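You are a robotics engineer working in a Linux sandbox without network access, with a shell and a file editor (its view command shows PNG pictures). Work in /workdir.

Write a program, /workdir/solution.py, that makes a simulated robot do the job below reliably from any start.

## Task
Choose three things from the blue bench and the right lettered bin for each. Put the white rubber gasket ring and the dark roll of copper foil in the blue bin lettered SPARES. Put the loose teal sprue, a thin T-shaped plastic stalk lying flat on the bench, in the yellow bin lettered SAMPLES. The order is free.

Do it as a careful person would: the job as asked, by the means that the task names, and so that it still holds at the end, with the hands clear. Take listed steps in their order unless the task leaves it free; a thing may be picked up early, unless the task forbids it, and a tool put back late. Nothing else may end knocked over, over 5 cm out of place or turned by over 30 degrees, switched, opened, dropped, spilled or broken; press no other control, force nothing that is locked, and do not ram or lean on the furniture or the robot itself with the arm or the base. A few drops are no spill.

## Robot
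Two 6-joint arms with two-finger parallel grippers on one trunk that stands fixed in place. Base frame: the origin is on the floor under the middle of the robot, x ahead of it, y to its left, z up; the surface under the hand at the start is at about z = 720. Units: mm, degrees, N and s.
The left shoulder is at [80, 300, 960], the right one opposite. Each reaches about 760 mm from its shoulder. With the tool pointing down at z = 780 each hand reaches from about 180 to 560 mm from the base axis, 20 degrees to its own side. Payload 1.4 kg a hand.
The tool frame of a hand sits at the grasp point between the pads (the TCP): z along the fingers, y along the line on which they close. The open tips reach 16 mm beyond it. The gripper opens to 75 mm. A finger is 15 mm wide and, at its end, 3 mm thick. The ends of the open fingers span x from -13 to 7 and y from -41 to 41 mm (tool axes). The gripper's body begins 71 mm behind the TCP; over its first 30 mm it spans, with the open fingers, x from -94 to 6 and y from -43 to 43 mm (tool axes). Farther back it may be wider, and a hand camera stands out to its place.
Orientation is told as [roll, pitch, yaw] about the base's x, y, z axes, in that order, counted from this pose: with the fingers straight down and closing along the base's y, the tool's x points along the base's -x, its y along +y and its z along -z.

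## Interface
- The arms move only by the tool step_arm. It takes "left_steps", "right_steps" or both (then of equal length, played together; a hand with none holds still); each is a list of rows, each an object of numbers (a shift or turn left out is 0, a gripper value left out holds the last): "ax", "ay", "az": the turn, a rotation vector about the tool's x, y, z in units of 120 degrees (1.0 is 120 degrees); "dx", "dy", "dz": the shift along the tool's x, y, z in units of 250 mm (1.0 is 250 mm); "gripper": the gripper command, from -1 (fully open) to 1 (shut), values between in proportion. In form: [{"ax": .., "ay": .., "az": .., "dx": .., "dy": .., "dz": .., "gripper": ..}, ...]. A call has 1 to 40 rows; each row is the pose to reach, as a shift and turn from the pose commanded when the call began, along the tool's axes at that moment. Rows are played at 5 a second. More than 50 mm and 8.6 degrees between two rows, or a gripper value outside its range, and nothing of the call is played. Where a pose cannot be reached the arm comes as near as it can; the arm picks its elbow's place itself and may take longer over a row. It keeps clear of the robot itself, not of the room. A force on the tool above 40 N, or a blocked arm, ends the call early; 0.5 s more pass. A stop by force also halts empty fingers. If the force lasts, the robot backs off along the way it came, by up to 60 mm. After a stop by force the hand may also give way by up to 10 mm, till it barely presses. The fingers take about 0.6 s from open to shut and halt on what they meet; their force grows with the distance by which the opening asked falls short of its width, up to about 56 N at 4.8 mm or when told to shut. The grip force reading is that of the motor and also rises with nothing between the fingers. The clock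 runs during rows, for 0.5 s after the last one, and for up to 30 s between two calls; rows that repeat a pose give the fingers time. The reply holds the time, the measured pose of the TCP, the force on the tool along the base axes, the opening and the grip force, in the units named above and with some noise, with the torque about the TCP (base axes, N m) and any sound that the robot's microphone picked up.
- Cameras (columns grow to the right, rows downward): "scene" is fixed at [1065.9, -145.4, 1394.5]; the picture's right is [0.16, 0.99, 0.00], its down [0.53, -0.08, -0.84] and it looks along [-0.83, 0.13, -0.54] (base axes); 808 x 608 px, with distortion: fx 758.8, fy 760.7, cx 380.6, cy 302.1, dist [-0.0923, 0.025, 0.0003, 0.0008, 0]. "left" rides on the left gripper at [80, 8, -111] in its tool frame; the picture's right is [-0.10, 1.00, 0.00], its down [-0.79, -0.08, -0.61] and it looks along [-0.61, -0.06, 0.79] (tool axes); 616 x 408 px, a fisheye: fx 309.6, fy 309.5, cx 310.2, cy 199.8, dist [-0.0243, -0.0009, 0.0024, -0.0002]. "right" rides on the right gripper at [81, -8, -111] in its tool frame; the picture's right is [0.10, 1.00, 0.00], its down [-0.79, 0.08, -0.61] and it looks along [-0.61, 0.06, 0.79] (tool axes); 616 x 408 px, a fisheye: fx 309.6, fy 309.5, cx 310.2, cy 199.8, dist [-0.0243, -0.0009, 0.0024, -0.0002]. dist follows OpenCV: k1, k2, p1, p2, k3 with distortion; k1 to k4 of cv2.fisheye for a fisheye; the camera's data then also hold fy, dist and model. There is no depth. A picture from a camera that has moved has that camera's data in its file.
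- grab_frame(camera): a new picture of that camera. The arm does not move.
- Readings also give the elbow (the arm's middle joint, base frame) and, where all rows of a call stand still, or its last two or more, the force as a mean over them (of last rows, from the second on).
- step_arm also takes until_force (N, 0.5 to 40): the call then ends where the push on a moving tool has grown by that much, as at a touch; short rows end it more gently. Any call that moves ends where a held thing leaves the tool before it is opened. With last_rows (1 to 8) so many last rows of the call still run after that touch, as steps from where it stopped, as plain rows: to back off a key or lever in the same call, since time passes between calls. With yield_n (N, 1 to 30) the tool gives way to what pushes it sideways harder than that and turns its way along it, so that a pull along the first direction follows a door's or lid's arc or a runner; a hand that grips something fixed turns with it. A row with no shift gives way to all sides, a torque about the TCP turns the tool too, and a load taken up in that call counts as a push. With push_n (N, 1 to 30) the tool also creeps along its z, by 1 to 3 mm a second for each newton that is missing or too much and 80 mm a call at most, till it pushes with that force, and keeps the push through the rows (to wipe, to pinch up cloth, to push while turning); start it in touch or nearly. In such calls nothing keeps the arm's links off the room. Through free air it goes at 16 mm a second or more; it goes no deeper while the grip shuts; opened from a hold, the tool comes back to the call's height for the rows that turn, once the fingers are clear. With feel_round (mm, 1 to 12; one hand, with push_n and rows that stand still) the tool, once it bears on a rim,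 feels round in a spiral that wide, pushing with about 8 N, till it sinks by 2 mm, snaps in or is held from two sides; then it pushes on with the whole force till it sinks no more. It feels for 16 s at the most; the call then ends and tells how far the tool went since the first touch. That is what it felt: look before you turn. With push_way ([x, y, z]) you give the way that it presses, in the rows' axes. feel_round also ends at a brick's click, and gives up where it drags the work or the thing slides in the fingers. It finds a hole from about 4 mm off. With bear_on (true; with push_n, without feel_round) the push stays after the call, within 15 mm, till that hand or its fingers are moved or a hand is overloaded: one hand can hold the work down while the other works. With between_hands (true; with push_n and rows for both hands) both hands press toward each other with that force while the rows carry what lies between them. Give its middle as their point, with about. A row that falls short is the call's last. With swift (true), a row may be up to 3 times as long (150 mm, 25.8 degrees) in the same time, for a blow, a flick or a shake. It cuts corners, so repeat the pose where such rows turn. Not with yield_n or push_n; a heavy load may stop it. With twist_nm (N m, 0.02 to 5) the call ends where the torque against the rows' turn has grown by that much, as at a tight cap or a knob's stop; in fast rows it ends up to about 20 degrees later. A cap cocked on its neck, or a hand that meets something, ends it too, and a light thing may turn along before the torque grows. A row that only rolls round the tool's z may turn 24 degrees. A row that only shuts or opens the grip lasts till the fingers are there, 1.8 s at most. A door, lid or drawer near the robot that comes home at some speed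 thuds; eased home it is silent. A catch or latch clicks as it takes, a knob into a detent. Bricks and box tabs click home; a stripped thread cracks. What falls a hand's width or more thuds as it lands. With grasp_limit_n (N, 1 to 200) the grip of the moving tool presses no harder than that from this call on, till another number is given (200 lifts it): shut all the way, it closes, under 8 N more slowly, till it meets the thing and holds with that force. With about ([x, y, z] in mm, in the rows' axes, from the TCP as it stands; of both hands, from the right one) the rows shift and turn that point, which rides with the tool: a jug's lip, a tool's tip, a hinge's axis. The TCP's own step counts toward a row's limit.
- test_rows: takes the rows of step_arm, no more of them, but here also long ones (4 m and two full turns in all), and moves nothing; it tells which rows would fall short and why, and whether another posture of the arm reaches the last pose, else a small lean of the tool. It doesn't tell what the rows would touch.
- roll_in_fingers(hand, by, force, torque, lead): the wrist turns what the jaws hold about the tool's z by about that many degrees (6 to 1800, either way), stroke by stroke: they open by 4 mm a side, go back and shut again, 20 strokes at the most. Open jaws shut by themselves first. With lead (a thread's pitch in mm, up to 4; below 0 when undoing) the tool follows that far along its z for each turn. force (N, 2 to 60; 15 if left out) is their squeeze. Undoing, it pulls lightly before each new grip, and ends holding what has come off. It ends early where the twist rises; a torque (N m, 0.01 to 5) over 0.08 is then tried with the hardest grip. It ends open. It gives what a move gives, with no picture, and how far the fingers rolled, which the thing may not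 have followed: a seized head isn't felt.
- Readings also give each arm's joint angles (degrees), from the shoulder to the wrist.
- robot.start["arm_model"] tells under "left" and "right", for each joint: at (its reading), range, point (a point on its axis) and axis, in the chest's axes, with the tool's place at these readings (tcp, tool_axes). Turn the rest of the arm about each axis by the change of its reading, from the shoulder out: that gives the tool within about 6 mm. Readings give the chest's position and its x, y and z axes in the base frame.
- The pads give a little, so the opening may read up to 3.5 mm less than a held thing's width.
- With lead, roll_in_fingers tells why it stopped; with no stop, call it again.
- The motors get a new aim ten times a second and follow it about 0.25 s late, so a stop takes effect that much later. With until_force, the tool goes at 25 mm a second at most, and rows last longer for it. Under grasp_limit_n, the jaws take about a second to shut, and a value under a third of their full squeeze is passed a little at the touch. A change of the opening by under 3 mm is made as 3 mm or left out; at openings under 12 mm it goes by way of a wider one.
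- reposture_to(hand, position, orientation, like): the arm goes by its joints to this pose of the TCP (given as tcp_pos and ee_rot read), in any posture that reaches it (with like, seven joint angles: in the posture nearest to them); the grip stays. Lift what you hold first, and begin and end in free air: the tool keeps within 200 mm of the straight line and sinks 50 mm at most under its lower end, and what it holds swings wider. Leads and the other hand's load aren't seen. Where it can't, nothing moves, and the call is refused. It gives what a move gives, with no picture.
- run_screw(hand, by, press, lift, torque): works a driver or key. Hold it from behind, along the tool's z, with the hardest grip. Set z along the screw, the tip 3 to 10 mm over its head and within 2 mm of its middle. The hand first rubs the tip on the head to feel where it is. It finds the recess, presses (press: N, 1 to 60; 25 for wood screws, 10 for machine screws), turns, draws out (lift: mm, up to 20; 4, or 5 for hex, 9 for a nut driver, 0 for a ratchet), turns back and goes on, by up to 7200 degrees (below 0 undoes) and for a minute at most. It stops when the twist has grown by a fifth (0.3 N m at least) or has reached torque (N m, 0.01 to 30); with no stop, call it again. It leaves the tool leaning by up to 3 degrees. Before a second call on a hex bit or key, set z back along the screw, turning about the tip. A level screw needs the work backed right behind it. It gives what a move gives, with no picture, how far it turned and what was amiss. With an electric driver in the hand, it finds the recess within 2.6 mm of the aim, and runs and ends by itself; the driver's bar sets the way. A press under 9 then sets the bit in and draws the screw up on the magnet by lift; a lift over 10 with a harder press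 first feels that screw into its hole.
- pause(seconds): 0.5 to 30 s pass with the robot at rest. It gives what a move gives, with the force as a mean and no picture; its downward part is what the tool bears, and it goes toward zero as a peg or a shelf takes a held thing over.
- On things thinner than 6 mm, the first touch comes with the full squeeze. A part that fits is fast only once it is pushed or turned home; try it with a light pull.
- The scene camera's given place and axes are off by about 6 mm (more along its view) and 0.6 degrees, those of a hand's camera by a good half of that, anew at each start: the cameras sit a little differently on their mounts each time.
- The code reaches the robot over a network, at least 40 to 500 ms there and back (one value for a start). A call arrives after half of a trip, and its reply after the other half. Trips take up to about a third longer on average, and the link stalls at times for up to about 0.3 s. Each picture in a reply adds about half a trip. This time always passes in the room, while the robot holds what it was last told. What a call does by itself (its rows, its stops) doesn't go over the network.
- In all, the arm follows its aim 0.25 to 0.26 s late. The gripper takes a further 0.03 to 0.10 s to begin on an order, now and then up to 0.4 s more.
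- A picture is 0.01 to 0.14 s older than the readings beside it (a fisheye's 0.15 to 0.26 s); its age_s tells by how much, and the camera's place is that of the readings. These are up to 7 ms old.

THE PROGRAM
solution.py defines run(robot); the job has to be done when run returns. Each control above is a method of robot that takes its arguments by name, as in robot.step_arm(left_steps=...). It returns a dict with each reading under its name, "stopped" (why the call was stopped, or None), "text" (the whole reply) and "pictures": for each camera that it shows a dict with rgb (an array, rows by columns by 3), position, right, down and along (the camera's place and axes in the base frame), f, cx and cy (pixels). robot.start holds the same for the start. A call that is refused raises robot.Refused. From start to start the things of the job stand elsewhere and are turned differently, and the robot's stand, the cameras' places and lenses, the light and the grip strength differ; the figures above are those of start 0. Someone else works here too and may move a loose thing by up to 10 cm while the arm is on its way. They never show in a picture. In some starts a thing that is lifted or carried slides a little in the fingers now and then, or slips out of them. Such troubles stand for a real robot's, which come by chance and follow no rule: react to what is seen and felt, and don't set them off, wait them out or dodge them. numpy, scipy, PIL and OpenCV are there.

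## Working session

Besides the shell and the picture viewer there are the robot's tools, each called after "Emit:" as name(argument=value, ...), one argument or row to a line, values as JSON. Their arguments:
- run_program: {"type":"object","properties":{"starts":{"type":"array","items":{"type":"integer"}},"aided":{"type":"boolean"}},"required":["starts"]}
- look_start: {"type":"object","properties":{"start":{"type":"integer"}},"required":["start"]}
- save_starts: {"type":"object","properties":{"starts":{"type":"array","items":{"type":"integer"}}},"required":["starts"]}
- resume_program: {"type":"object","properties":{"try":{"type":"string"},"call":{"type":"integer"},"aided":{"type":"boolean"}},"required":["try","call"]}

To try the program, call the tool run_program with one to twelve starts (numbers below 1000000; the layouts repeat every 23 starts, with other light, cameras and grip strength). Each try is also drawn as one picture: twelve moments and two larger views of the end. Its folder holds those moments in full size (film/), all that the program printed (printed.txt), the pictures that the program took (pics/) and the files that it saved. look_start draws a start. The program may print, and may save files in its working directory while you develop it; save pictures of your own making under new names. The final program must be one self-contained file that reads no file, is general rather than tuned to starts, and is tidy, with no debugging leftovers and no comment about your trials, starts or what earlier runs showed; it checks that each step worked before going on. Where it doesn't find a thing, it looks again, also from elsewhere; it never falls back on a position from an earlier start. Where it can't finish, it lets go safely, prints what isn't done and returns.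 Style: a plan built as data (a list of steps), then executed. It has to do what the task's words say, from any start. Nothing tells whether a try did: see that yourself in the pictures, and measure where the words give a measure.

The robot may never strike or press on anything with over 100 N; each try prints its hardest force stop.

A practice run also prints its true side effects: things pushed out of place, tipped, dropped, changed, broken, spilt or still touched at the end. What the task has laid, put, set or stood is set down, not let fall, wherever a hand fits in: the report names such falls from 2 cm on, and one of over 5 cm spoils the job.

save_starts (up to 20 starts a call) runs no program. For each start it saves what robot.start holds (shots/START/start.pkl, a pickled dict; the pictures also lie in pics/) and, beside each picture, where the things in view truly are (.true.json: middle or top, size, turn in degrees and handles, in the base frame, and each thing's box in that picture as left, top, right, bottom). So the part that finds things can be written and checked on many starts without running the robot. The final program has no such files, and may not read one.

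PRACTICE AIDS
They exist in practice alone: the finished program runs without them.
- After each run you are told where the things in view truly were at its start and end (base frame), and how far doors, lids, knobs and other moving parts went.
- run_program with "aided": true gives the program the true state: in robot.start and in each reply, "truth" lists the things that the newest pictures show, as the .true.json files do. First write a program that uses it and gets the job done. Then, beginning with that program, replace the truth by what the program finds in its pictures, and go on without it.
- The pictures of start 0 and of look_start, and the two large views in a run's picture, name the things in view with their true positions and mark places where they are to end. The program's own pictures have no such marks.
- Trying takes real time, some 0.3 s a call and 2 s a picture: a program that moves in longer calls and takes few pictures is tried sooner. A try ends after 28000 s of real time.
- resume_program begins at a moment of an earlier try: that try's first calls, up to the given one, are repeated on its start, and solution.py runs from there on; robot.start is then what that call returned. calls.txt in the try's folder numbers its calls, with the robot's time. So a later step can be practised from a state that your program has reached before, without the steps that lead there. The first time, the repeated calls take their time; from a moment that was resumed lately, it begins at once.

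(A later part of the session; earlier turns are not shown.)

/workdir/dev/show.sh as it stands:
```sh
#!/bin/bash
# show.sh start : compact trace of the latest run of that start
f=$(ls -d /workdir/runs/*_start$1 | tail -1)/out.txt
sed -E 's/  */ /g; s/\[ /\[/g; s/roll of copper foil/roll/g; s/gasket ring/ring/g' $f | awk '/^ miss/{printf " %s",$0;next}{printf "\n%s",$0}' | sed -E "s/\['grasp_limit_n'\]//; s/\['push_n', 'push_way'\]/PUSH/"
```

```bash
cd /workdir; dev/show.sh 201 | sed -E 's/lag\[([^ ]+ [^ ]+ [^ ]+)[^]]*\]/lag[\1]/' | grep -v "refine S" | tail -n +13 | cut -c1-160 | head -120
```

```text
 13 view right ok surprise at tcp [-1.8 -10.6 -5. -2.6 -0.5 3.3]
 13 view left ok surprise at tcp [-15.5 -6.3 -1.7 0.4 -0.6 1.8]
 13 view right ok surprise at tcp [-1.9 -7.9 -4. -2.6 -1.3 3.4]
 search SAMPLES bin 7 0.76/1.00 [466.3 -334.8 720. -32.5]
 search SPARES bin 7 0.62/1.00 [533. 196.4 720. 35. ]
 search roll 7 0.59/1.00 [506.3 7.7 720. 0. ]
 search ring 7 0.92/1.00 [404.2 362.4 720. 0. ]
 search sprue 7 0.91/1.00 [391.3 -67.5 720. 0.4]
 PLAN ring left cost 29 lean -10 tilt 0 from [396.9 390.5 737.1] to [479. 169.5 741.1] seat [495.4 145.6 724. 35. ]
 14 46.9 r n 6 at[299.8 -388.2 1009.1] lag[-0.2 1. 1.] F[-2.9, 0.4, -2.4] w0.0 g41.0 
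 15 49.7 l n 9 at[396.1 390.7 900.2] lag[0.8 -0.2 -3.1] F[-5.5, -1.2, -0.6] w25.9 g0.1 26.0 
 16 view left ok surprise at tcp [0.3 0.7 -0.3 0. -0.1 0.3]
 refine roll ['l', 's'] 0.74/1.00 [508.8 7.6 720. 0. ] shift [2.5 -0.2 0. 0. ]
 refine ring ['l'] 1.00/1.00 [404.8 361.8 720. 0. ] shift [0.6 -0.6 0. 0. ]
 18 54.5 l n 4 at[400. 391.2 859.9] lag[-2.4 -1.4 -4.7] F[-0.4, -0.2, 1.1] w25.9 g0.1   miss [2.5 1.4 2.7 0.3 -0.7 0.5]
 19 56.4 l n 4 at[397.2 389.8 816.4] lag[-2.1 -1.3 -4.] F[-0.2, 0.7, 1.2] w25.9 g0.0   miss [-0.3 -0. -0.7 -0. 0.1 0. ]
 20 58.2 l n 4 at[397.8 390.3 777.7] lag[-2.3 -1.8 -4.5] F[-0.2, 0.5, 1.0] w25.9 g0.1   miss [0.3 0.5 0.5 -0. 0.1 -0.1]
 21 view left ok surprise at tcp [0.2 -0.5 0.2 -0.1 -0.1 0.1]
 refine ring ['l'] 1.00/0.81 [405. 361.7 720. 0. ] shift [0.2 -0.1 0. 0. ]
 22 61.3 l n 4 at[397.7 390.3 742.2] lag[-2.3 -2.3 -4.5] F[0.3, 0.6, 2.6] w25.9 g0.0   miss [-0.1 0.5 0. -0.1 0.2 -0. ]
 23 63.9 l n 8 at[397.9 390. 734.5] lag[0. 0. 0.] F[-3.1, -0.4, 5.5] w25.9 g0.5 PUSH 
 24 view left ok surprise at tcp [0.1 -0.6 0.3 -0.1 -0. 0. ]
 refine ring ['l'] 1.00/0.72 [405.5 361.8 720. 0. ] shift [0.5 0.1 0. 0. ]
 TRUTH ring [406.0, 368.0, 723.0] None None
 25 69.2 l n 8 at[398.9 389.8 734.6] lag[-1. -0.3 0.1] F[-0.7, 0.0, 5.3] w5.2 g7.3 0  
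 26 71.0 l n 3 at[399.5 390.3 734.8] lag[-1.6 -0.8 -0.1] F[1.0, 0.4, 5.0] w25.9 g0.1 26  
 27 75.2 l n 8 at[400. 390.6 734.7] lag[-2.1 -1.1 0.1] F[3.2, 1.4, 5.2] w5.2 g5.9 0  
 28 77.0 l n 3 at[399.6 391.1 734.7] lag[-1.7 -1.6 0.] F[-1.8, 0.4, 4.4] w26.3 g0.1 26  
 29 81.0 l n 8 at[400. 390.2 734.8] lag[-2.1 -0.7 0.] F[-0.6, -0.2, 5.0] w3.7 g15.6 0  
 30 82.8 l n 3 at[399.9 391.2 734.8] lag[-2. -1.7 -0.1] F[0.2, 0.4, 5.3] w25.5 g0.0 26  
 31 86.6 l n 8 at[400.4 390.4 734.7] lag[-2.5 -0.9 0.1] F[-0.7, -0.5, 5.5] w4.1 g14.2 0  
 32 88.4 l n 3 at[400.8 390.4 734.7] lag[-2.9 -0.9 0.1] F[-0.5, 0.0, 4.7] w25.9 g0.0 26  
 33 92.4 l n 8 at[400.9 390.5 734.8] lag[-3. -1. 0.] F[1.1, 0.9, 4.9] w3.0 g24.1 0  
 34 94.2 l n 3 at[399. 397.4 735. ] lag[-1. -7.8 -0.3] F[0.0, 2.5, 4.8] w25.9 g0.1 26  
 35 97.8 l n 8 at[400.4 390.8 734.7] lag[-2.5 -1.3 0.1] F[-0.6, 0.4, 4.8] w2.2 g32.5 0  
 36 99.6 l n 3 at[398.7 398.6 735.1] lag[-0.7 -9. -0.4] F[-0.4, 2.9, 5.9] w26.3 g0.1 26  
 37 103.4 l n 8 at[399.9 391.4 734.8] lag[-2. -1.9 0.] F[-1.0, 1.0, 5.5] w3.7 g14.8 0  
 TRUTH ring [402.0, 370.0, 862.0] None None
 38 107.7 l n16 at[395.6 389.4 884.6] lag[3. 0.1 17.9] F[2.4, 0.6, -1.7] w3.7 g14.4   miss [-2.2 -0.4 -12.5 -0.1 0.5 -0.4]
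 TRUTH ring [402.0, 370.0, 889.0] None None
 39 109.1 l n 2 at[396. 389.3 912.1] lag[2.5 0.2 18.4] F[0.1, -0.3, -1.7] w3.7 g13.8   miss [0.5 -0.1 -0.5 -0. 0.1 -0.1]
 TRUTH ring [489.0, 155.0, 870.0] None None
 40 112.6 l n12 at[475.3 171.1 891.1] lag[3.6 -1.6 7.7] F[-5.9, 1.0, -1.2] w3.7 g14.4 
 41 view left ok surprise at tcp [-0.6 1.6 0.6 0.2 0.2 0.1]
 TRUTH ring [486.0, 150.0, 825.0] None None
 43 116.7 l n 5 at[473. 166.5 847.4] lag[3.5 0.7 6.8] F[0.6, 1.0, -0.1] w3.7 g14.6   miss [-5.9 -3. -11.3 -0.3 0.4 -1. ]
 TRUTH ring [493.0, 149.0, 800.0] None None
 44 118.4 l n 3 at[479.3 166.9 821.4] lag[3.2 3.2 4.2] F[-1.9, 0.8, 0.8] w3.7 g14.9   miss [0.3 -2.5 2.6 -0.2 -0.4 -0.4]
 TRUTH ring [494.0, 150.0, 757.0] None None
 45 120.2 l n 4 at[480.7 168.8 778.9] lag[1.5 3.8 4.] F[-0.2, -1.4, 2.3] w3.7 g14.8   miss [1.7 -0.6 0.2 -0.1 -0.2 -0.1]
 TRUTH ring [491.0, 150.0, 729.0] None None
 46 122.1 l n 4 at[477.3 169.5 744.1] lag[3.2 3.8 6.6] F[5.2, -1.0, -1.1] w3.7 g14.2   miss [-1.7 -0. -2.6 0.2 0.2 -0. ]
 47 124.8 l n 8 at[478.3 169.6 738.9] lag[0. 0. 0.] F[-3.7, 0.9, 4.4] w3.7 g14.4 PUSH 
 48 127.0 l n 3 at[477.4 169.1 740.2] lag[0.9 0.5 -1.4] F[-5.4, -0.2, 0.7] w25.9 g0.1 26.0  
 49 129.3 l n 6 at[474.9 171.1 774.3] lag[6.6 -1.4 22.8] F[1.7, -0.6, -2.3] w25.9 g0.1   miss [-4.1 1.6 -4.4 0.4 0.5 0.7]
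 50 view left ok surprise at tcp [0.5 -0.4 -0.3 -0.1 -0.1 -0. ]
 refine ring ['l'] 0.78/0.78 [493.8 148.2 724. 35. ] shift [-1.6 2.6 0. 0. ]
 51 133.8 l n12 at[485.4 169. 899.7] lag[0.3 -1. 21.9] F[0.4, -0.5, -0.2] w25.9 g0.1   miss [6.5 -0.5 0.9 0.3 -0.2 0.5]
 PLAN roll left cost 21 lean 24 tilt 0 from [504.9 10.1 780.8] to [561.8 207.6 784.8] seat [563.4 205.4 724. -55. ]
 52 140.1 l n18 at[507.4 14.4 926. ] lag[-2.5 -4.3 14.8] F[-4.5, 2.6, -1.7] w74.7 g0.0 75.0 
 53 view left ok surprise at tcp [1. 2.4 -1.2 0.5 -0.1 0.2]
 refine roll ['l'] 0.92/1.00 [507.4 10.6 720. 0. ] shift [1.1 2.8 0. 0. ]
 55 144.2 l n 4 at[510.2 18.2 893.7] lag[-0.9 -1.4 13.6] F[0.7, -0.2, 0.6] w74.7 g0.1   miss [4.2 5.3 -7.1 0.8 1.1 1.6]
 56 146.1 l n 4 at[505.9 16.1 854.4] lag[-0.8 -4.6 20.] F[6.3, -2.4, -0.7] w74.7 g0.2   miss [-0.1 3.2 -6.4 0.4 0.7 0.6]
 57 view left ok surprise at tcp [0.1 0.5 -0.3 0.1 -0. 0. ]
 refine roll ['l'] 0.89/0.96 [505.7 12.6 720. 0. ] shift [-1.7 2. 0. 0. ]
 TRUTH roll [494.0, -60.0, 762.0] -59.0 0
 58 149.9 l n 4 at[505.7 13.1 828.6] lag[-2.1 -2.7 12.2] F[2.3, -1.4, 0.5] w74.7 g0.1 ['until_force']   miss [1.3 -1.8 7.8 -0.5 -0.7 -0. ]
 TRUTH roll [491.0, -74.0, 762.0] -59.0 0
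 59 152.9 l n 5 at[504.9 13.2 786.9] lag[-2.7 -1.1 6.1] F[-0.7, 0.0, 1.2] w74.7 g0.1 ['until_force']   miss [0.5 -1.7 6.1 -0.4 -0.5 -0. ]
 60 view left ok surprise at tcp [0.1 -0.4 0. 0. -0. 0. ]
 refine roll ['l'] 0.37/0.23 [502.2 8. 720. 0. ] shift [-3.5 -4.6 0. 0. ]
 search roll 1 0.45/0.48 [426.8 -83.6 720. 0. ]
roll: moved: roll
 61 156.3 l n 3 at[504.7 13. 786.8] lag[-2.5 -1.1 6.3] F[0.1, 0.8, 2.0] w74.7 g0.2 75.0  
 62 159.6 l n11 at[506.4 13.5 893.2] lag[-1.3 -1.5 23.4] F[2.8, -1.2, -0.4] w74.7 g0.1   miss [1.7 0.5 -1.5 -0. -0.4 -0. ]
 63 161.4 r n 3 at[300.7 -387. 1010. ] lag[-1.1 -0.1 0.1] F[0.6, -1.1, -0.4] w30.0 g0.0 30  
 PLAN roll left cost 17 lean 24 tilt 0 from [424.5 -82.2 780.8] to [561.8 207.6 784.8] seat [563.4 205.4 724. -55. ]
 64 166.6 l n 6 at[427.3 -82.7 931.2] lag[-2.9 0.5 9.6] F[-4.8, 5.3, -2.1] w74.7 g0.0 75.0 
 65 view left ok surprise at tcp [0.4 1.1 -0.7 0.2 -0. 0.1]
 refine roll ['l'] 0.00/0.90 [426.8 -83.5 720. 0. ] shift [-0. 0.1 0. 0. ]
 search roll 1 0.88/1.00 [490.1 -72.9 720. 0. ]
roll: moved: roll
 67 170.6 l n 3 at[427.7 -81.7 930.5] lag[-2.9 0.6 9.6] F[-3.9, 5.1, -1.2] w74.7 g0.1 75.0  
 68 172.7 r n 3 at[300.7 -387.1 1010. ] lag[-1.1 -0. 0.1] F[-0.6, -0.6, -0.3] w75.1 g0.0 75.0  
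 PLAN roll left cost 18 lean 30 tilt 0 from [488.3 -71.1 780.5] to [559.4 193.6 784.5] seat [560.9 191.5 724. -55. ]
 69 176.5 l n 6 at[489.7 -69.5 927.4] lag[-1.5 -1.6 13.1] F[-1.3, 1.0, -0.4] w74.7 g0.1 75.0 
 70 view left ok surprise at tcp [-1.1 -0.5 -0.2 0. 0.1 -0.2]
 refine roll ['l'] 0.86/0.79 [490.5 -70.8 720. 0. ] shift [0.4 2.1 0. 0. ]
 72 180.3 l n 4 at[487.3 -68.9 893.5] lag[-1.3 -1.1 13.1] F[1.8, -1.0, 0.8] w74.7 g0.1   miss [-1.4 0. -7. 0.4 0.7 -0.3]
 73 182.1 l n 4 at[489. -70.7 863. ] lag[-1.6 0.7 10.5] F[4.7, -4.8, 1.6] w74.7 g0.1   miss [0.3 -1.8 2.5 -0.1 -0.2 -0.2]
 74 view left ok surprise at tcp [-0.5 0.1 -0.3 0.1 0.1 -0. ]
 refine roll ['l'] 0.87/1.00 [489.7 -69.8 720. 0. ] shift [-0.9 1. 0. 0. ]
 75 186.0 l n 4 at[488.2 -68.3 825.4] lag[-1.9 0.9 5.6] F[-1.6, -0.5, 2.2] w74.7 g0.0 ['until_force']   miss [0.4 -0.3 4.9 -0.5 -0.5 -0.1]
 76 189.0 l n 5 at[487.6 -67.8 779.9] lag[-1.7 0.7 6.2] F[0.2, -0.9, 1.6] w74.7 g0.0 ['until_force']   miss [-0.2 0.2 -0.6 -0.1 -0.1 -0.1]
 77 view left ok surprise at tcp [-0.3 0. 0.6 0.1 -0. -0.1]
 refine roll ['l'] 0.43/0.81 [485. -67. 720. 0.] shift [-4.7 2.8 0. 0. ]
 search roll 1 0.43/0.77 [485.6 -64.8 720. 0. ]
 78 193.9 l n 8 at[485.9 -66.5 778. ] lag[-0.2 -0.6 8.6] F[-3.2, 2.6, 2.1] w59.2 g40.6 0  
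 TRUTH roll [489.0, -72.0, 907.0] -59.0 1
 TRUTH plastic sprue [385.0, -67.0, 723.0] -89.0 90
 79 198.5 l n17 at[484.1 -64.2 923.3] lag[0. 0. 0.] F[2.9, -2.3, -3.4] w59.2 g40.6   miss [-3.7 3.8 -17.2 2. 2.3 -0.2]
 TRUTH roll [489.0, -71.0, 939.0] -59.0 1
 80 200.2 l n 2 at[484.3 -62.8 955.7] lag[-0.1 -1.5 -4.4] F[11.2, -8.4, 0.7] w59.2 g40.0   miss [0.2 1.5 4.4 -0.1 -0.1 0.2]
 TRUTH roll [563.0, 182.0, 930.0] -68.0 1
 81 203.8 l n12 at[559.8 192.4 944.8] lag[-0.4 1.2 -0.3] F[8.1, -0.8, -1.1] w59.2 g40.2 
 82 view left ok surprise at tcp [-1. -0.8 -0.7 0.1 0.2 -0.2]
 TRUTH roll [563.0, 182.0, 903.0] -69.0 2
 84 207.5 l n 4 at[559. 191.7 916.9] lag[-1.2 2.6 -6.2] F[4.1, 0.0, -1.0] w59.2 g39.9   miss [-0.5 -1.9 12.4 -1.1 -0.5 0.1]
 TRUTH roll [566.0, 184.0, 861.0] -66.0 2
 85 209.6 l n 5 at[561.6 191.4 875.1] lag[-3.3 4.8 -16.8] F[-0.2, 0.0, -0.4] w58.8 g38.8   miss [2.2 -2.2 10.6 -0.5 -1. -0.2]
 TRUTH roll [567.0, 185.0, 810.0] -66.0 1
 86 211.8 l n 5 at[562.1 191.9 824.2] lag[-6. 6.5 -16.6] F[-1.1, 0.1, -0.4] w58.8 g38.7   miss [2.7 -1.7 -0.3 -0.1 -0.1 -0.1]
 TRUTH roll [566.0, 185.0, 779.0] -66.0 1
 87 213.7 l n 4 at[561.3 191.7 793.7] lag[-7.9 8.3 -17.8] F[0.2, 0.6, -0.8] w58.8 g39.0   miss [1.9 -1.9 1.2 -0.2 -0.2 -0. ]
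 TRUTH roll [567.0, 185.0, 767.0] -66.0 2
 88 216.4 l n 8 at[562.4 191.8 780.9] lag[0. 0. 0.] F[1.6, -0.3, 3.3] w58.8 g38.2 PUSH 
 89 219.0 l n 8 at[562.6 191.9 780.8] lag[0. 0. 0.] F[1.2, 0.7, 3.7] w58.8 g38.3 PUSH 
 90 221.3 l n 3 at[562.3 192.5 781.2] lag[0.3 -0.6 -0.4] F[0.0, 0.0, 0.5] w75.1 g0.1 75.0  
 91 224.0 l n 8 at[558.4 192.1 841.6] lag[0.8 0.1 18.6] F[0.7, 0.0, -2.5] w75.1 g0.1   miss [-1.1 -1.5 -22.9 -0.1 0. -0.2]
```

```bash
cd /workdir && ls && wc -l src/* && cat dev/build.sh && cat dev/wrap.py && cat dev/show.sh && cat dev/ed.py
```

```text
dev
o1
o2
pics
runs
shots
solution.py
src
start0
view
   43 src/p0_head.py
  145 src/p1_geom.py
  315 src/p2_view.py
  259 src/p3_things.py
  129 src/p4_plan.py
  129 src/p5_arms.py
  260 src/p6_job.py
 1280 total
#!/bin/bash
cd /workdir
python3 - "$1" <<'P'
import glob,sys
s='\n\n\n'.join(open(f).read().strip('\n') for f in sorted(glob.glob('src/p[0-9]*.py')))+'\n'
if sys.argv[1]=='dev': s+=open('dev/wrap.py').read()
open('solution.py','w').write(s)
P
python3 -c "import runpy;runpy.run_path('solution.py')" && wc -l solution.py


# ---- development wrapper
import sys as _sys, time as _time, pickle as _pickle, traceback as _tb
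_run = run
_log = []
_out = None
np.set_printoptions(precision=1, suppress=True, linewidth=220)
cv2.setNumThreads(0)
def _say(*a): print(*a, file=_out, flush=True)
def _seat(s): return None if s is None else np.r_[s[:3, 3], np.degrees(np.arctan2(s[1, 0], s[0, 0]))]
class _Spy:
    def __init__(s, robot): s._r = robot; s.start = robot.start; s.Refused = robot.Refused; s.truth = {}
    def __getattr__(s, name):
        def call(**k):
            r = getattr(s._r, name)(**k); _log.append((name, k, r))
            for t in r.get('truth', []):
                o = s.truth.get(t['name'])
                if o and np.linalg.norm(np.subtract(o['centre'], t['centre'])) > (1.1 if 'bin' in t['name'] else 3): _say('      TRUTH', t['name'], t['centre'], t.get('yaw'), t.get('tilt'))
                s.truth[t['name']] = t
            return r
        return call
def _trace(cls, name, after):
    f = getattr(cls, name)
    def g(self, *a, **k):
        r = f(self, *a, **k); after(self, r, *a, **k); return r
    setattr(cls, name, g)
def _play(s, r, paths, gap=None, **o):
    for h, p in paths.items():
        R = s.reading
        _say(f"{len(_log):3d} {R['time_s']:5.1f} {h[0]} n{len(p):2d} at{s.pose(h)[:3,3]} lag{difference(s.commands[h], s.read(h))*[1,1,1,57,57,57]} F{R[h+'_ft_force']} w{R[h+'_gripper_width']} g{R[h+'_grip_force']} {gap if gap is not None else ''} {[k for k in o] or ''} {r or ''}")
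_trace(Arms, 'play', _play)
_trace(Arms, 'follow', lambda s, r, h, p, *a, **o: _say(f"        miss {difference(s.pose(h), p[-1])*[1,1,1,57,57,57]}"))
_register = register
def register(view, refs, known, things):
    m = expected_errors([view.sight], known)[0]; _register(view, refs, known, things)
    tool = view.pose @ np.linalg.inv(view.read) @ view.tool; exp = nudged(view.read, m[:3], m[3:]) @ np.linalg.inv(view.read) @ view.tool
    _say(f"{len(_log):3d}   view {view.camera} {'ok' if view.matched else 'UNMATCHED'} surprise at tcp {difference(tool, exp)*[1,1,1,57,57,57]}")
_refine, _search, _depth = refine, search, [0]
def refine(t, views, seat, b):
    r = _refine(t, views, seat, b)
    if not _depth[0]: _say(f"      refine {t.name} {[v.camera[0] for v in views]} {r.score:.2f}/{r.seen:.2f} {_seat(r.seat)} shift {_seat(r.seat)-_seat(seat)}")
    return r
def search(t, views, *a):
    _depth[0] = 1; r = _search(t, views, *a); _depth[0] = 0
    _say(f"      search {t.name} {len(views)} {r.score:.2f}/{r.seen:.2f} {_seat(r.seat)}"); return r
def _chosen(s, t, thing, c, d):
    g = thing.grips[t.grip].pose
    _say(f"   PLAN {thing.name} {t.hand} cost {t.cost:.0f} lean {-np.degrees(np.arcsin(g[2,0])):.0f} tilt {np.degrees(np.arcsin(g[2,1])):.0f} from {t.pick.poses[0][:3,3]} to {t.place.poses[0][:3,3]} seat {_seat(t.place.seat)}")
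_trace(Job, 'choose_transfer', _chosen)
def run(robot):
    global _out
    _out = open('out.txt', 'w'); t0 = _time.process_time(); real = _sys.stdout
    class Tee:
        def write(s, x): real.write(x); _out.write(x)
        def flush(s): pass
    _sys.stdout = Tee(); _log.append(('start', None, robot.start))
    try: _run(_Spy(robot))
    except Exception: _tb.print_exc(file=_sys.stdout)
    _say('cpu', _time.process_time() - t0); _sys.stdout = real
    _pickle.dump(_log, open('log.pkl', 'wb'))
#!/bin/bash
# show.sh start : compact trace of the latest run of that start
f=$(ls -d /workdir/runs/*_start$1 | tail -1)/out.txt
sed -E 's/  */ /g; s/\[ /\[/g; s/roll of copper foil/roll/g; s/gasket ring/ring/g' $f | awk '/^ miss/{printf " %s",$0;next}{printf "\n%s",$0}' | sed -E "s/\['grasp_limit_n'\]//; s/\['push_n', 'push_way'\]/PUSH/"
def sub(f,a,b):
    f=f if '/' in f else __import__('glob').glob(f'/workdir/src/{f}*.py')[0]
    s=open(f).read();assert s.count(a)==1,(f,a,s.count(a));open(f,'w').write(s.replace(a,b))
def between(f,a,b,new):
    f=__import__('glob').glob(f'/workdir/src/{f}*.py')[0]
    s=open(f).read();i=s.index(a);j=s.index(b,i+1) if b else len(s);open(f,'w').write(s[:i]+new+s[j:])
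```

```bash
cd /workdir && cat src/p0* src/p1* src/p2*
```

```text
"""Put the gasket ring and the foil roll in the SPARES bin and the sprue in the SAMPLES bin.

The arms are not quite where they read. So every hand picture is matched to the paint
pattern of the bench, which tells where that hand truly is and calibrates its arm. The
things are found by fitting their outlines to the matched pictures, and grips and places
are chosen for reach and for room around the hand. Units: mm, and radians unless stated.
"""
import functools
import itertools
from collections import Counter, namedtuple

import cv2
import numpy as np
from scipy.spatial.transform import Rotation

cv2.ipp.setUseIPP(False)  # the plain routines are far quicker on small patches

RING, ROLL, SPRUE = "gasket ring", "roll of copper foil", "sprue"
SPARES, SAMPLES = "SPARES bin", "SAMPLES bin"

Step = namedtuple("Step", "action thing bin", defaults=(None, None))
PLAN = [
    Step("survey"),
    Step("stow", RING, SPARES),
    Step("stow", ROLL, SPARES),
    Step("stow", SPRUE, SAMPLES),
    Step("confirm", RING, SPARES),
    Step("confirm", ROLL, SPARES),
    Step("confirm", SPRUE, SAMPLES),
    Step("withdraw"),
]

BENCH = 720.0
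BIN_FLOOR = BENCH + 4
RIM = BENCH + 125
HANDS = ("left", "right")
FULL_GAP = 75.0


class Trouble(Exception):
    """A step did not work out."""


# ---------------------------------------------------------------- geometry

X, Y, Z = np.eye(3)


def frame(position=(0, 0, 0), turn=(0, 0, 0)):
    """4 x 4 poses from positions and rotation vectors, one or many."""
    position, turn = np.broadcast_arrays(np.asarray(position, float), np.asarray(turn, float))
    pose = np.zeros(position.shape[:-1] + (4, 4))
    matrices = Rotation.from_rotvec(turn.reshape(-1, 3).copy()).as_matrix()
    pose[..., :3, :3] = matrices.reshape(position.shape + (3,))
    pose[..., :3, 3], pose[..., 3, 3] = position, 1
    return pose


def turn_of(matrix):
    return Rotation.from_matrix(matrix[..., :3, :3]).as_rotvec()


def nudged(pose, shift=(0, 0, 0), turn=(0, 0, 0)):
    """The pose shifted along, and turned on the spot about, the base's axes."""
    result = frame(0 * np.asarray(shift), turn) @ pose
    result[..., :3, 3] = pose[..., :3, 3] + shift
    return result


def difference(pose, origin):
    """The shift and turn that nudge origin to pose, as six numbers."""
    return np.r_[pose[:3, 3] - origin[:3, 3], turn_of(pose[:3, :3] @ origin[:3, :3].T)]


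def transform(pose, points):
    return points @ np.swapaxes(pose[..., :3, :3], -1, -2) + pose[..., None, :3, 3]


def unit(vectors):
    return vectors / np.linalg.norm(vectors, axis=-1, keepdims=True)


def ramp(value, zero, one):
    return np.clip((value - zero) / (one - zero), 0, 1)


def corners(low, high):
    return np.array(list(itertools.product(*zip(low, high))), float)


def circle(radius, z, count=32):
    angles = np.linspace(0, 2 * np.pi, count, endpoint=False)
    return np.c_[radius * np.cos(angles), radius * np.sin(angles), np.full(count, z)]


def prism_distance(aside, above):
    """One signed distance from those in two directions at right angles."""
    return np.hypot(np.maximum(aside, 0), np.maximum(above, 0)) + np.minimum(np.maximum(aside, above), 0)


def box_distance(u, v, half_u, half_v):
    return prism_distance(np.abs(u) - half_u, np.abs(v) - half_v)


# ---------------------------------------------------------------- the robot's build

ARM_BASE = {"left": np.array([60.0, 300, 960]), "right": np.array([60.0, -300, 960])}
LINKS = [((0, 0, 0), Z), ((20, 0, 0), Y), ((0, 0, 264), Y), ((245, 0, 60), Y),
         ((0, 0, -74), X), ((0, 0, 0), Z)]
DOWN = frame(turn=np.pi * Y)
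TOOL = frame((-44, 0, -166.3)) @ DOWN
CAMERA = np.array([80.0, 0, -111])  # in the tool frame, roughly
UPPER_ARM, FOREARM, FOREARM_BEND = 264.0, np.hypot(245, 60), np.arctan2(60, 245)


def arm_frames(hand, joints):
    """The frames of the six joints, then that of the tool."""
    frames = [frame(ARM_BASE[hand])]
    for (offset, axis), angle in zip(LINKS, np.transpose(joints)):
        frames.append(frames[-1] @ frame(offset, np.multiply.outer(angle, axis)))
    return frames[1:] + [frames[-1] @ TOOL]


def arm_joints(hand, pose):
    """The joint angles for tool poses, and whether the arm gets there with some to spare."""
    x, y, z, position = (pose[..., :3, k] for k in range(4))
    wrist = position + 166.3 * -z - 44 * x - ARM_BASE[hand]
    radius, swing = np.hypot(wrist[..., 0], wrist[..., 1]), np.arctan2(wrist[..., 1], wrist[..., 0])
    out = np.stack([np.cos(swing), np.sin(swing), 0 * swing], -1)
    pitch = np.arctan2(-(z * out).sum(-1), -z[..., 2])
    ahead, above = radius - 20 + 74 * np.sin(pitch), wrist[..., 2] + 74 * np.cos(pitch)
    span = np.clip(np.hypot(ahead, above), 50, UPPER_ARM + FOREARM - 0.01)
    at_shoulder = np.arccos((UPPER_ARM**2 + span**2 - FOREARM**2) / (2 * UPPER_ARM * span))
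    at_elbow = np.arccos((UPPER_ARM**2 + FOREARM**2 - span**2) / (2 * UPPER_ARM * FOREARM))
    shoulder = np.pi / 2 - np.arctan2(above, ahead) - at_shoulder
    elbow = np.pi / 2 + FOREARM_BEND - at_elbow
    bend = pitch - shoulder - elbow
    forward = np.cos(pitch)[..., None] * out - np.sin(pitch)[..., None] * Z
    sway = np.arcsin((z * np.cross(Z, out)).sum(-1))
    roll = np.arctan2(-(y * forward).sum(-1), -(x * forward).sum(-1))
    fits = ((span < 506) & (radius > 190) & (np.abs(swing) < np.radians(135))
            & (np.abs(bend + np.pi / 2) < np.radians(82)) & (np.abs(roll) < np.radians(108)))
    return np.stack([swing, shoulder, elbow, bend, sway, roll], -1), fits


def hand_parts(gap):
    """The gripper as convex parts in the tool frame, each given by its eight corners."""
    parts = [corners((-94, -43, -101), (6, 43, -62))]
    for side in (-1, 1):
        pad = side * gap / 2
        levels = [corners((back, pad, z), (7, pad + side * thick, z))[::2]
                  for back, thick, z in ((-10, 3, 16), (-24, 8, -15), (-52, 24, -50))]
        parts += [np.r_[levels[0], levels[1]], np.r_[levels[1], levels[2]],
                  corners((-94, pad, -66), (7, pad + side * 24, -48))]
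    return parts


def edges_of(part):
    return [(part[i], part[j]) for i, j in itertools.combinations(range(8), 2) if i ^ j in (1, 2, 4)]


def points_along(edges):
    points = np.concatenate([np.linspace(a, b, 2 + int(np.linalg.norm(np.subtract(a, b)) / 13)) for a, b in edges])
    return points[np.unique(np.round(points / 3), axis=0, return_index=True)[1]]


@functools.lru_cache
def hand_points(gap):
    """Points along the edges of the gripper, its camera and the camera's stalk."""
    camera = np.array([(x, y, z) for y in (-20, 20) for x, z in ((73, -121), (87, -104), (90, -137), (105, -119))])
    edges = [edge for part in hand_parts(gap) + [camera] for edge in edges_of(part)]
    return points_along(edges + [((-15, y, -118), (76, y, -118)) for y in (-9, 9)])


WRIST_MOTOR = points_along(edges_of(corners((-88, -20, -190), (-30, 20, -137))))


def body_points(hand, poses, gap):
    """Points on the hand and the wrist in the base frame, for one or many tool poses."""
    unrolled = poses @ frame((-44, 0, 0), arm_joints(hand, poses)[0][..., 5:] * Z)
    return np.concatenate([transform(poses, hand_points(gap)), transform(unrolled, WRIST_MOTOR)], -2)


def read_pose(reading, hand):
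    turn = Rotation.from_euler("xyz", reading[f"{hand}_ee_rot"], degrees=True).as_rotvec()
    return frame(reading[f"{hand}_tcp_pos"], turn) @ DOWN


# ---------------------------------------------------------------- pictures

class Grid:
    """A level raster over the space that the arms can work in."""

    def __init__(self, step, low=(-150, -850), high=(800, 900)):
        self.step, self.low = step, np.array(low, float)
        self.x, self.y = np.meshgrid(*(np.arange(a, b, step, dtype=np.float32) for a, b in zip(low, high)))

    def at(self, z):
        return np.dstack([self.x, self.y, np.zeros_like(self.x) + np.float32(z)])

    def point(self, column, row):
        return self.low + self.step * np.array([column, row])


PATTERN_GRID = Grid(1.5)
PATCH = 13  # half the width of a matched patch, in cells


def colour_maps(rgb):
    """How much each pixel looks like each material, and its brightness on a log scale."""
    red, green, blue = cv2.split(cv2.GaussianBlur(rgb.astype(np.float32), (0, 0), 0.7))
    pale = np.minimum(np.minimum(red, green), blue)
    depth = (blue - red) / (blue + 10)
    hue = (green - red) / np.maximum(blue - red, 5) - 0.2 * depth
    painted = (depth > 0.6) & (blue > 90) & (blue < 250) & (hue > 0.255) & (hue < 0.42)
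    bench_hue = float(np.median(hue[painted])) if painted.sum() > 500 else 0.315
    warmth = green / (red + 5)
    copper = ramp((red - blue) / (red + 15), 0.15, 0.35) * ramp(warmth, 0.92, 0.82) * ramp(red, 40, 75)
    glare = ramp(red, 160, 200) * ramp(red / (blue + 1), 0.68, 0.76)
    return {
        "paint": (blue - red) / (blue + red + 20),
        "blue": ramp(bench_hue - hue, 0.02, 0.06) * ramp(depth, 0.22, 0.36) * ramp(blue, 22, 42),
        "yellow": (ramp((green - blue) / (green + 15), 0.1, 0.3) * ramp(warmth, 0.6, 0.7)
                   * ramp(warmth, 1.2, 1.08) * ramp(green, 40, 65)),
        "copper": np.maximum(copper, 0.8 * glare),
        "teal": (ramp((green - red) / (green + 20), 0.02, 0.09) * ramp(blue / (green + 1), 1.4, 1.2)
                 * ramp(blue / (green + 1), 0.5, 0.65) * ramp(green, 55, 100)),
        "white": ramp(pale, 60, 110) * ramp(pale / (np.maximum(red, blue) + 1), 0.45, 0.62),
        "log pale": np.log(pale + 20),
        "log red and blue": np.log(np.dstack([red, blue]) + 20),
    }


class View:
    """A picture, the pose of its camera as read, and the best estimate of the true pose."""

    def __init__(self, camera, picture, reading):
        self.camera, self.rgb = camera, picture["rgb"]
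        self.focal = float(picture["f"]), float(picture["fy"])
        self.centre = float(picture["cx"]), float(picture["cy"])
        self.lens = [float(k) for k in picture["dist"]]
        self.fisheye = picture["model"] == "fisheye"
        axes = np.array([picture["right"], picture["down"], picture["along"]], float).T
        self.pose = self.read = frame(picture["position"], turn_of(axes))
        self.tool = read_pose(reading, camera) if camera in HANDS else None
        self.free = np.zeros(self.rgb.shape[:2], np.uint8)
        self.free[3:-3, 3:-3] = 1
        if self.fisheye:
            rows, columns = np.indices(self.free.shape)
            self.free[np.hypot(columns - self.centre[0], rows - self.centre[1]) > self.focal[0]] = 0
        for hand in HANDS:
            self.cover_arm(hand, reading)
        self.maps = colour_maps(self.rgb * self.white_balance(reading))
        self.flat = self.usable = self.spots = None
        self.matched = False

    @property
    def sight(self):
        return self.camera, self.tool, self.read

    def white_balance(self, reading):
        """The gains that make the grey grippers look grey."""
        body = np.any([self.outline(transform(read_pose(reading, hand), corners((-80, -30, -95), (-5, 30, -62))))
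                       for hand in HANDS if self.camera in (hand, "scene")], 0)
        grey = np.median(self.rgb[body], axis=0) + 1 if body.sum() > 500 else np.ones(3)
        gains = grey[1] / grey * [0.99, 1, 0.97]
        return gains if np.abs(np.log(gains)).max() < 0.55 else 1

    def cover_arm(self, hand, reading):
        """Take an arm out of the free part of the picture."""
        tool = read_pose(reading, hand)
        for part in hand_parts(reading[f"{hand}_gripper_width"]):
            self.free[self.outline(transform(tool, part), 8)] = 0
        joints = [pose[:3, 3] for pose in arm_frames(hand, arm_joints(hand, tool)[0])[1:5]]
        if hand != self.camera:
            joints.append(transform(tool, np.array([[-44.0, 0, -110]]))[0])
        for a, b in zip(joints, joints[1:3] if hand == self.camera else joints[1:]):
            for middle in np.linspace(a, b, 6):
                if (middle - self.pose[:3, 3]) @ self.pose[:3, 2] > 60:
                    self.free[self.outline(middle + corners((-36,) * 3, (36,) * 3))] = 0

    def project(self, points):
        points = np.asarray(points, np.float32)
        local = (points - self.pose[:3, 3].astype(np.float32)) @ self.pose[:3, :3].astype(np.float32)
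        x, y, z, k = local[..., 0], local[..., 1], local[..., 2], self.lens
        if self.fisheye:
            radius = np.hypot(x, y) + 1e-6
            angle = np.arctan2(radius, z)
            square = np.minimum(angle * angle, 2)
            scale = angle * (1 + square * (k[0] + square * (k[1] + square * (k[2] + square * k[3])))) / radius
            x, y = x * scale, y * scale
        else:
            x, y = x / np.maximum(z, 1), y / np.maximum(z, 1)
            square = np.minimum(x * x + y * y, 1.5)
            scale = 1 + square * (k[0] + square * (k[1] + square * k[4]))
            x, y = (x * scale + 2 * k[2] * x * y + k[3] * (square + 2 * x * x),
                    y * scale + 2 * k[3] * x * y + k[2] * (square + 2 * y * y))
        return np.stack([x * self.focal[0] + self.centre[0], y * self.focal[1] + self.centre[1]], -1)

    @staticmethod
    def sample(image, pixels):
        values = cv2.remap(image, pixels.reshape(-1, *pixels.shape[-2:]), None, cv2.INTER_LINEAR)
        return values.reshape(pixels.shape[:-1] + image.shape[2:])

    def outline(self, points, grow=0):
        """The pixels that the convex hull of the points covers."""
        share = np.linspace(0, 1, 7)[:, None, None, None]
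        pixels = self.project((points[:, None] * share + points * (1 - share)).reshape(-1, 3))
        hull = cv2.convexHull(np.clip(pixels, -3000, 3000).astype(np.int32))
        mask = cv2.fillConvexPoly(np.zeros(self.free.shape, np.uint8), hull, 1)
        return cv2.polylines(mask, [hull], True, 1, 2 * grow + 1) > 0

    def pixel_size(self, points):
        """How much of a level surface one pixel covers at these points."""
        rays = points - self.pose[:3, 3]
        return (rays * rays).sum(-1) / np.maximum(-rays[..., 2], 1) / self.focal[0]

    def flatten(self, things):
        """Redraw the bare bench as seen from straight above, and choose patches worth matching."""
        bare = self.free.copy()
        for thing in things:
            bare[self.outline(transform(thing.seat, thing.hull), 3)] = 0
        points = PATTERN_GRID.at(BENCH)
        pixels = self.project(points)
        paint = self.sample(self.maps["paint"], pixels)
        shade = self.sample(self.maps["log red and blue"], pixels)[..., 1]
        self.flat = np.dstack([paint, 0.35 * (shade - cv2.blur(shade, (35, 35)))])
        window = (2 * PATCH + 1,) * 2
        sharp = (self.sample(bare, pixels) > 0) & (self.pixel_size(points) < 4.5)
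        self.usable = cv2.erode(sharp.astype(np.uint8), np.ones(window, np.uint8), borderValue=0) > 0
        detail = cv2.cornerMinEigenVal(cv2.GaussianBlur(paint, (0, 0), 1.5), 2 * PATCH - 5)
        detail *= self.usable & (cv2.blur(np.float32(paint > 0.3), window) > 0.08)
        cell = 14
        rows, columns = np.array(detail.shape) // cell
        cells = detail[:rows * cell, :columns * cell].reshape(rows, cell, columns, cell).swapaxes(1, 2)
        self.spots = [np.array([i, j]) * cell + divmod(cells[i, j].argmax(), cell)
                      for i, j in np.argwhere(cells.max((2, 3)) > 1e-5)]


# ---------------------------------------------------------------- where the cameras truly are

Link = namedtuple("Link", "first second first_rays second_rays spread")


def match(first, second, distance):
    """The rays, in each camera's axes, along which two views show the same bench spots."""
    pairs, reach = [], int(distance / PATTERN_GRID.step)
    for row, column in first.spots:
        top, left = max(row - reach, PATCH), max(column - reach, PATCH)
        area = second.flat[top - PATCH:row + reach + PATCH + 1, left - PATCH:column + reach + PATCH + 1]
        usable = second.usable[top:top + area.shape[0] - 2 * PATCH, left:left + area.shape[1] - 2 * PATCH]
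        if usable.mean() < 0.15:
            continue
        patch = first.flat[row - PATCH:row + PATCH + 1, column - PATCH:column + PATCH + 1]
        scores = cv2.matchTemplate(area, patch, cv2.TM_CCOEFF_NORMED)
        i, j = np.unravel_index(np.argmax(scores * usable), scores.shape)
        peak = scores[max(i - 1, 0):i + 2, max(j - 1, 0):j + 2]
        if peak.shape != (3, 3) or not usable[i, j] or peak[1, 1] < max(0.72, peak.max()):
            continue
        twist = (peak[0, 2] + peak[2, 0] - peak[0, 0] - peak[2, 2]) / 4
        bend = [[2 * peak[1, 1] - peak[1, 0] - peak[1, 2], twist],
                [twist, 2 * peak[1, 1] - peak[0, 1] - peak[2, 1]]]
        if np.linalg.eigvalsh(bend)[0] > 0.004:
            dx, dy = np.linalg.solve(bend, [(peak[1, 2] - peak[1, 0]) / 2, (peak[2, 1] - peak[0, 1]) / 2])
            pairs.append(np.r_[PATTERN_GRID.point(column, row), BENCH,
                               PATTERN_GRID.point(left + j + dx, top + i + dy), BENCH])
    here, there = np.hsplit(np.reshape(pairs, (-1, 6)), 2)
    return Link(first, second, transform(np.linalg.inv(first.pose), here),
                transform(np.linalg.inv(second.pose), there),
                0.4 + 0.3 * np.hypot(first.pixel_size(here), second.pixel_size(there)))


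def on_bench(pose, rays):
    rays = rays @ pose[:3, :3].T
    return pose[:3, 3] + rays * (BENCH - pose[2, 3]) / np.minimum(rays[:, 2:], -1e-3)


def error_covariance(sights):
    """How the pose errors of cameras go together. A sight is (camera, tool pose, camera pose), as read.

    A hand camera's error comes from its mount and from its arm's joints. A joint's error
    is mostly constant; smaller parts of it change with the posture.
    """
    steady, slow, quick = np.radians([[0.6, 0.6, 1.0, 2.2, 1.7, 2.2], [0.1, 0.15, 0.25, 0.3, 0.2, 0.15],
                                      [0.1, 0.1, 0.1, 0.3, 0.2, 0.2]]) ** 2
    levers = []
    for camera, tool, pose in sights:
        if camera not in HANDS:
            levers.append((None, None, np.diag([3, 3, 4, 0.006, 0.006, 0.006])))
            continue
        joints = arm_joints(camera, tool)[0]
        columns = []
        for joint, (_, axis) in zip(arm_frames(camera, joints), LINKS):
            axis = joint[:3, :3] @ axis
            columns.append(np.r_[np.cross(axis, pose[:3, 3] - joint[:3, 3]), axis])
        mount = np.kron(np.eye(2), pose[:3, :3]) * [1.5, 1.5, 3, 0.004, 0.004, 0.004]
        levers.append((joints, np.transpose(columns), mount))
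    covariance = np.diag(np.tile([0.4, 0.4, 0.4, 0.001, 0.001, 0.001], len(sights)) ** 2)
    for (i, first), (j, second) in itertools.product(enumerate(levers), repeat=2):
        if sights[i][0] == sights[j][0]:
            block = covariance[6 * i:6 * i + 6, 6 * j:6 * j + 6]
            block += first[2] @ second[2].T
            if sights[i][0] in HANDS:
                apart = np.linalg.norm(first[0] - second[0])
                share = steady + slow * np.exp(-(apart / 0.8) ** 2) + quick * np.exp(-apart / 0.3)
                block += first[1] * share @ second[1].T
    return covariance


def expected_errors(sights, known):
    """Mean and covariance of the pose errors of sights, given views whose true pose is known."""
    known = [view for view in known if view.camera in {sight[0] for sight in sights}][-24:]
    covariance = error_covariance(sights + [view.sight for view in known])
    count = 6 * len(sights)
    gain = np.linalg.solve(covariance[count:, count:], covariance[count:, :count]).T
    errors = np.ravel([difference(view.pose, view.read) for view in known])
    return gain @ errors, covariance[:count, :count] - gain @ covariance[count:, :count]


def adjust(views, links, mean, covariance):
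    """Move the views until linked rays meet on the bench. Returns how many of the pairs agree."""
    whiten = np.linalg.inv(np.linalg.cholesky(covariance))
    steps = np.tile([1e-2, 1e-2, 1e-2, 1e-5, 1e-5, 1e-5], len(views))

    def poses(errors):
        return {view: nudged(view.read, error[:3], error[3:]) for view, error in zip(views, errors.reshape(-1, 6))}

    def misses(errors):
        moved = poses(errors)
        return np.concatenate([(on_bench(moved.get(link.first, link.first.pose), link.first_rays)
                                - on_bench(moved.get(link.second, link.second.pose), link.second_rays))[:, :2]
                               / link.spread[:, None] for link in links])

    errors = np.concatenate([difference(view.pose, view.read) for view in views])
    for tolerance in (6, 3, 2, 1.3, 1, 1):
        miss = misses(errors)
        weight = 0.5 / (1 + (miss * miss).sum(1, keepdims=True) / tolerance**2)
        slopes = [((misses(errors + step) - miss) * weight).ravel() / step.max() for step in np.diag(steps)]
        errors = errors - np.linalg.lstsq(np.r_[np.transpose(slopes), whiten],
                                          np.r_[(miss * weight).ravel(), whiten @ (errors - mean)], rcond=None)[0]
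    for view, pose in poses(errors).items():
        view.pose = pose
    return int((np.linalg.norm(misses(errors), axis=1) < 1.5).sum())


def aim_roughly(view, links):
    """Turn a view the way that most of its matches vote for."""
    rays = unit(np.concatenate([link.first_rays for link in links]))
    wanted = np.concatenate([on_bench(link.second.pose, link.second_rays) for link in links]) - view.pose[:3, 3]
    tolerance, wanted = 0.008 + 5 / np.linalg.norm(wanted, axis=1), unit(wanted)
    most, start = 5, view.pose[:3, :3]
    for pair in np.random.default_rng(0).integers(len(rays), size=(400, 2)) if len(rays) > most else ():
        left, _, right = np.linalg.svd(wanted[pair].T @ rays[pair] + 0.0005 * start)
        votes = (np.linalg.norm(rays @ (left @ right).T - wanted, axis=1) < tolerance).sum()
        if votes > most and np.trace(left @ right @ start.T) > 1 + 2 * np.cos(0.2):
            most, view.pose = votes, frame(view.pose[:3, 3], turn_of(left @ right))


def register(view, references, known, things):
    """Find a hand view's true pose from the bench pattern; failing that, take the expected one."""
    mean, covariance = expected_errors([view.sight], known)
    view.pose = expected = nudged(view.read, mean[:3], mean[3:])
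    view.flatten(things)
    references = sorted(references, key=lambda other: -sum(other.usable[tuple(s)] for s in view.spots))[:5]
    if not any(other.camera == view.camera for other in known):
        covariance += np.diag([8, 8, 5, 0.01, 0.01, 0.01]) ** 2
        links = [match(view, other, 60) for other in references]
        aim_roughly(view, links)
        adjust([view], links, mean, covariance)
        view.flatten(things)
    links = [match(view, other, 12) for other in references]
    agreeing = adjust([view], links, mean, covariance)
    view.matched = agreeing >= max(12, 0.35 * sum(len(link.spread) for link in links))
    if not view.matched:
        view.pose = expected


def register_together(views):
    """Settle all views at once, so that no single camera's error decides where the bench is."""
    links = [match(first, second, 9) for first, second in itertools.combinations(views[::-1], 2)]
    if links:
        adjust(views, links, *expected_errors([view.sight for view in views], []))


def mount_shift(views):
    """Where a camera truly sits on its hand, against the readings, from views of the shut fingers."""
    height = np.r_[14.5, 14.5, np.linspace(12, -40, 14)]
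    width = np.r_[0.4, 0.8, np.interp(-height[2:], [-12, 12, 40], [2.1, 6.1, 18.7])]
    outward = np.array([[0, 0, 1.0]] * 2 + [[0, 1.0, 0.3]] * 14)
    edge = np.c_[np.full(16, 7), width, height]
    edge, outward = np.r_[edge, edge * [1, -1, 1]], np.r_[outward, outward * [1, -1, 1]]
    axes = views[0].tool[:3, :3].T @ views[0].read[:3, :3]
    shifts = np.array(list(itertools.product(np.arange(-7, 7.1, 0.35), repeat=2))) @ axes[:, :2].T
    contrast = 0
    for view in views:
        shade = view.maps["log red and blue"]
        mount = np.linalg.inv(view.read) @ view.tool
        inner, outer = (view.sample(shade, view.project(transform(view.pose @ mount, edge + side - shifts[:, None])))
                        for side in (-0.7 * outward, 0.7 * outward))
        contrast = contrast + np.tanh(np.linalg.norm(inner - outer, axis=-1) / 0.4).mean(1) / len(views)
    return shifts[np.argmax(contrast - 0.001 * (shifts * shifts).sum(1))]
```

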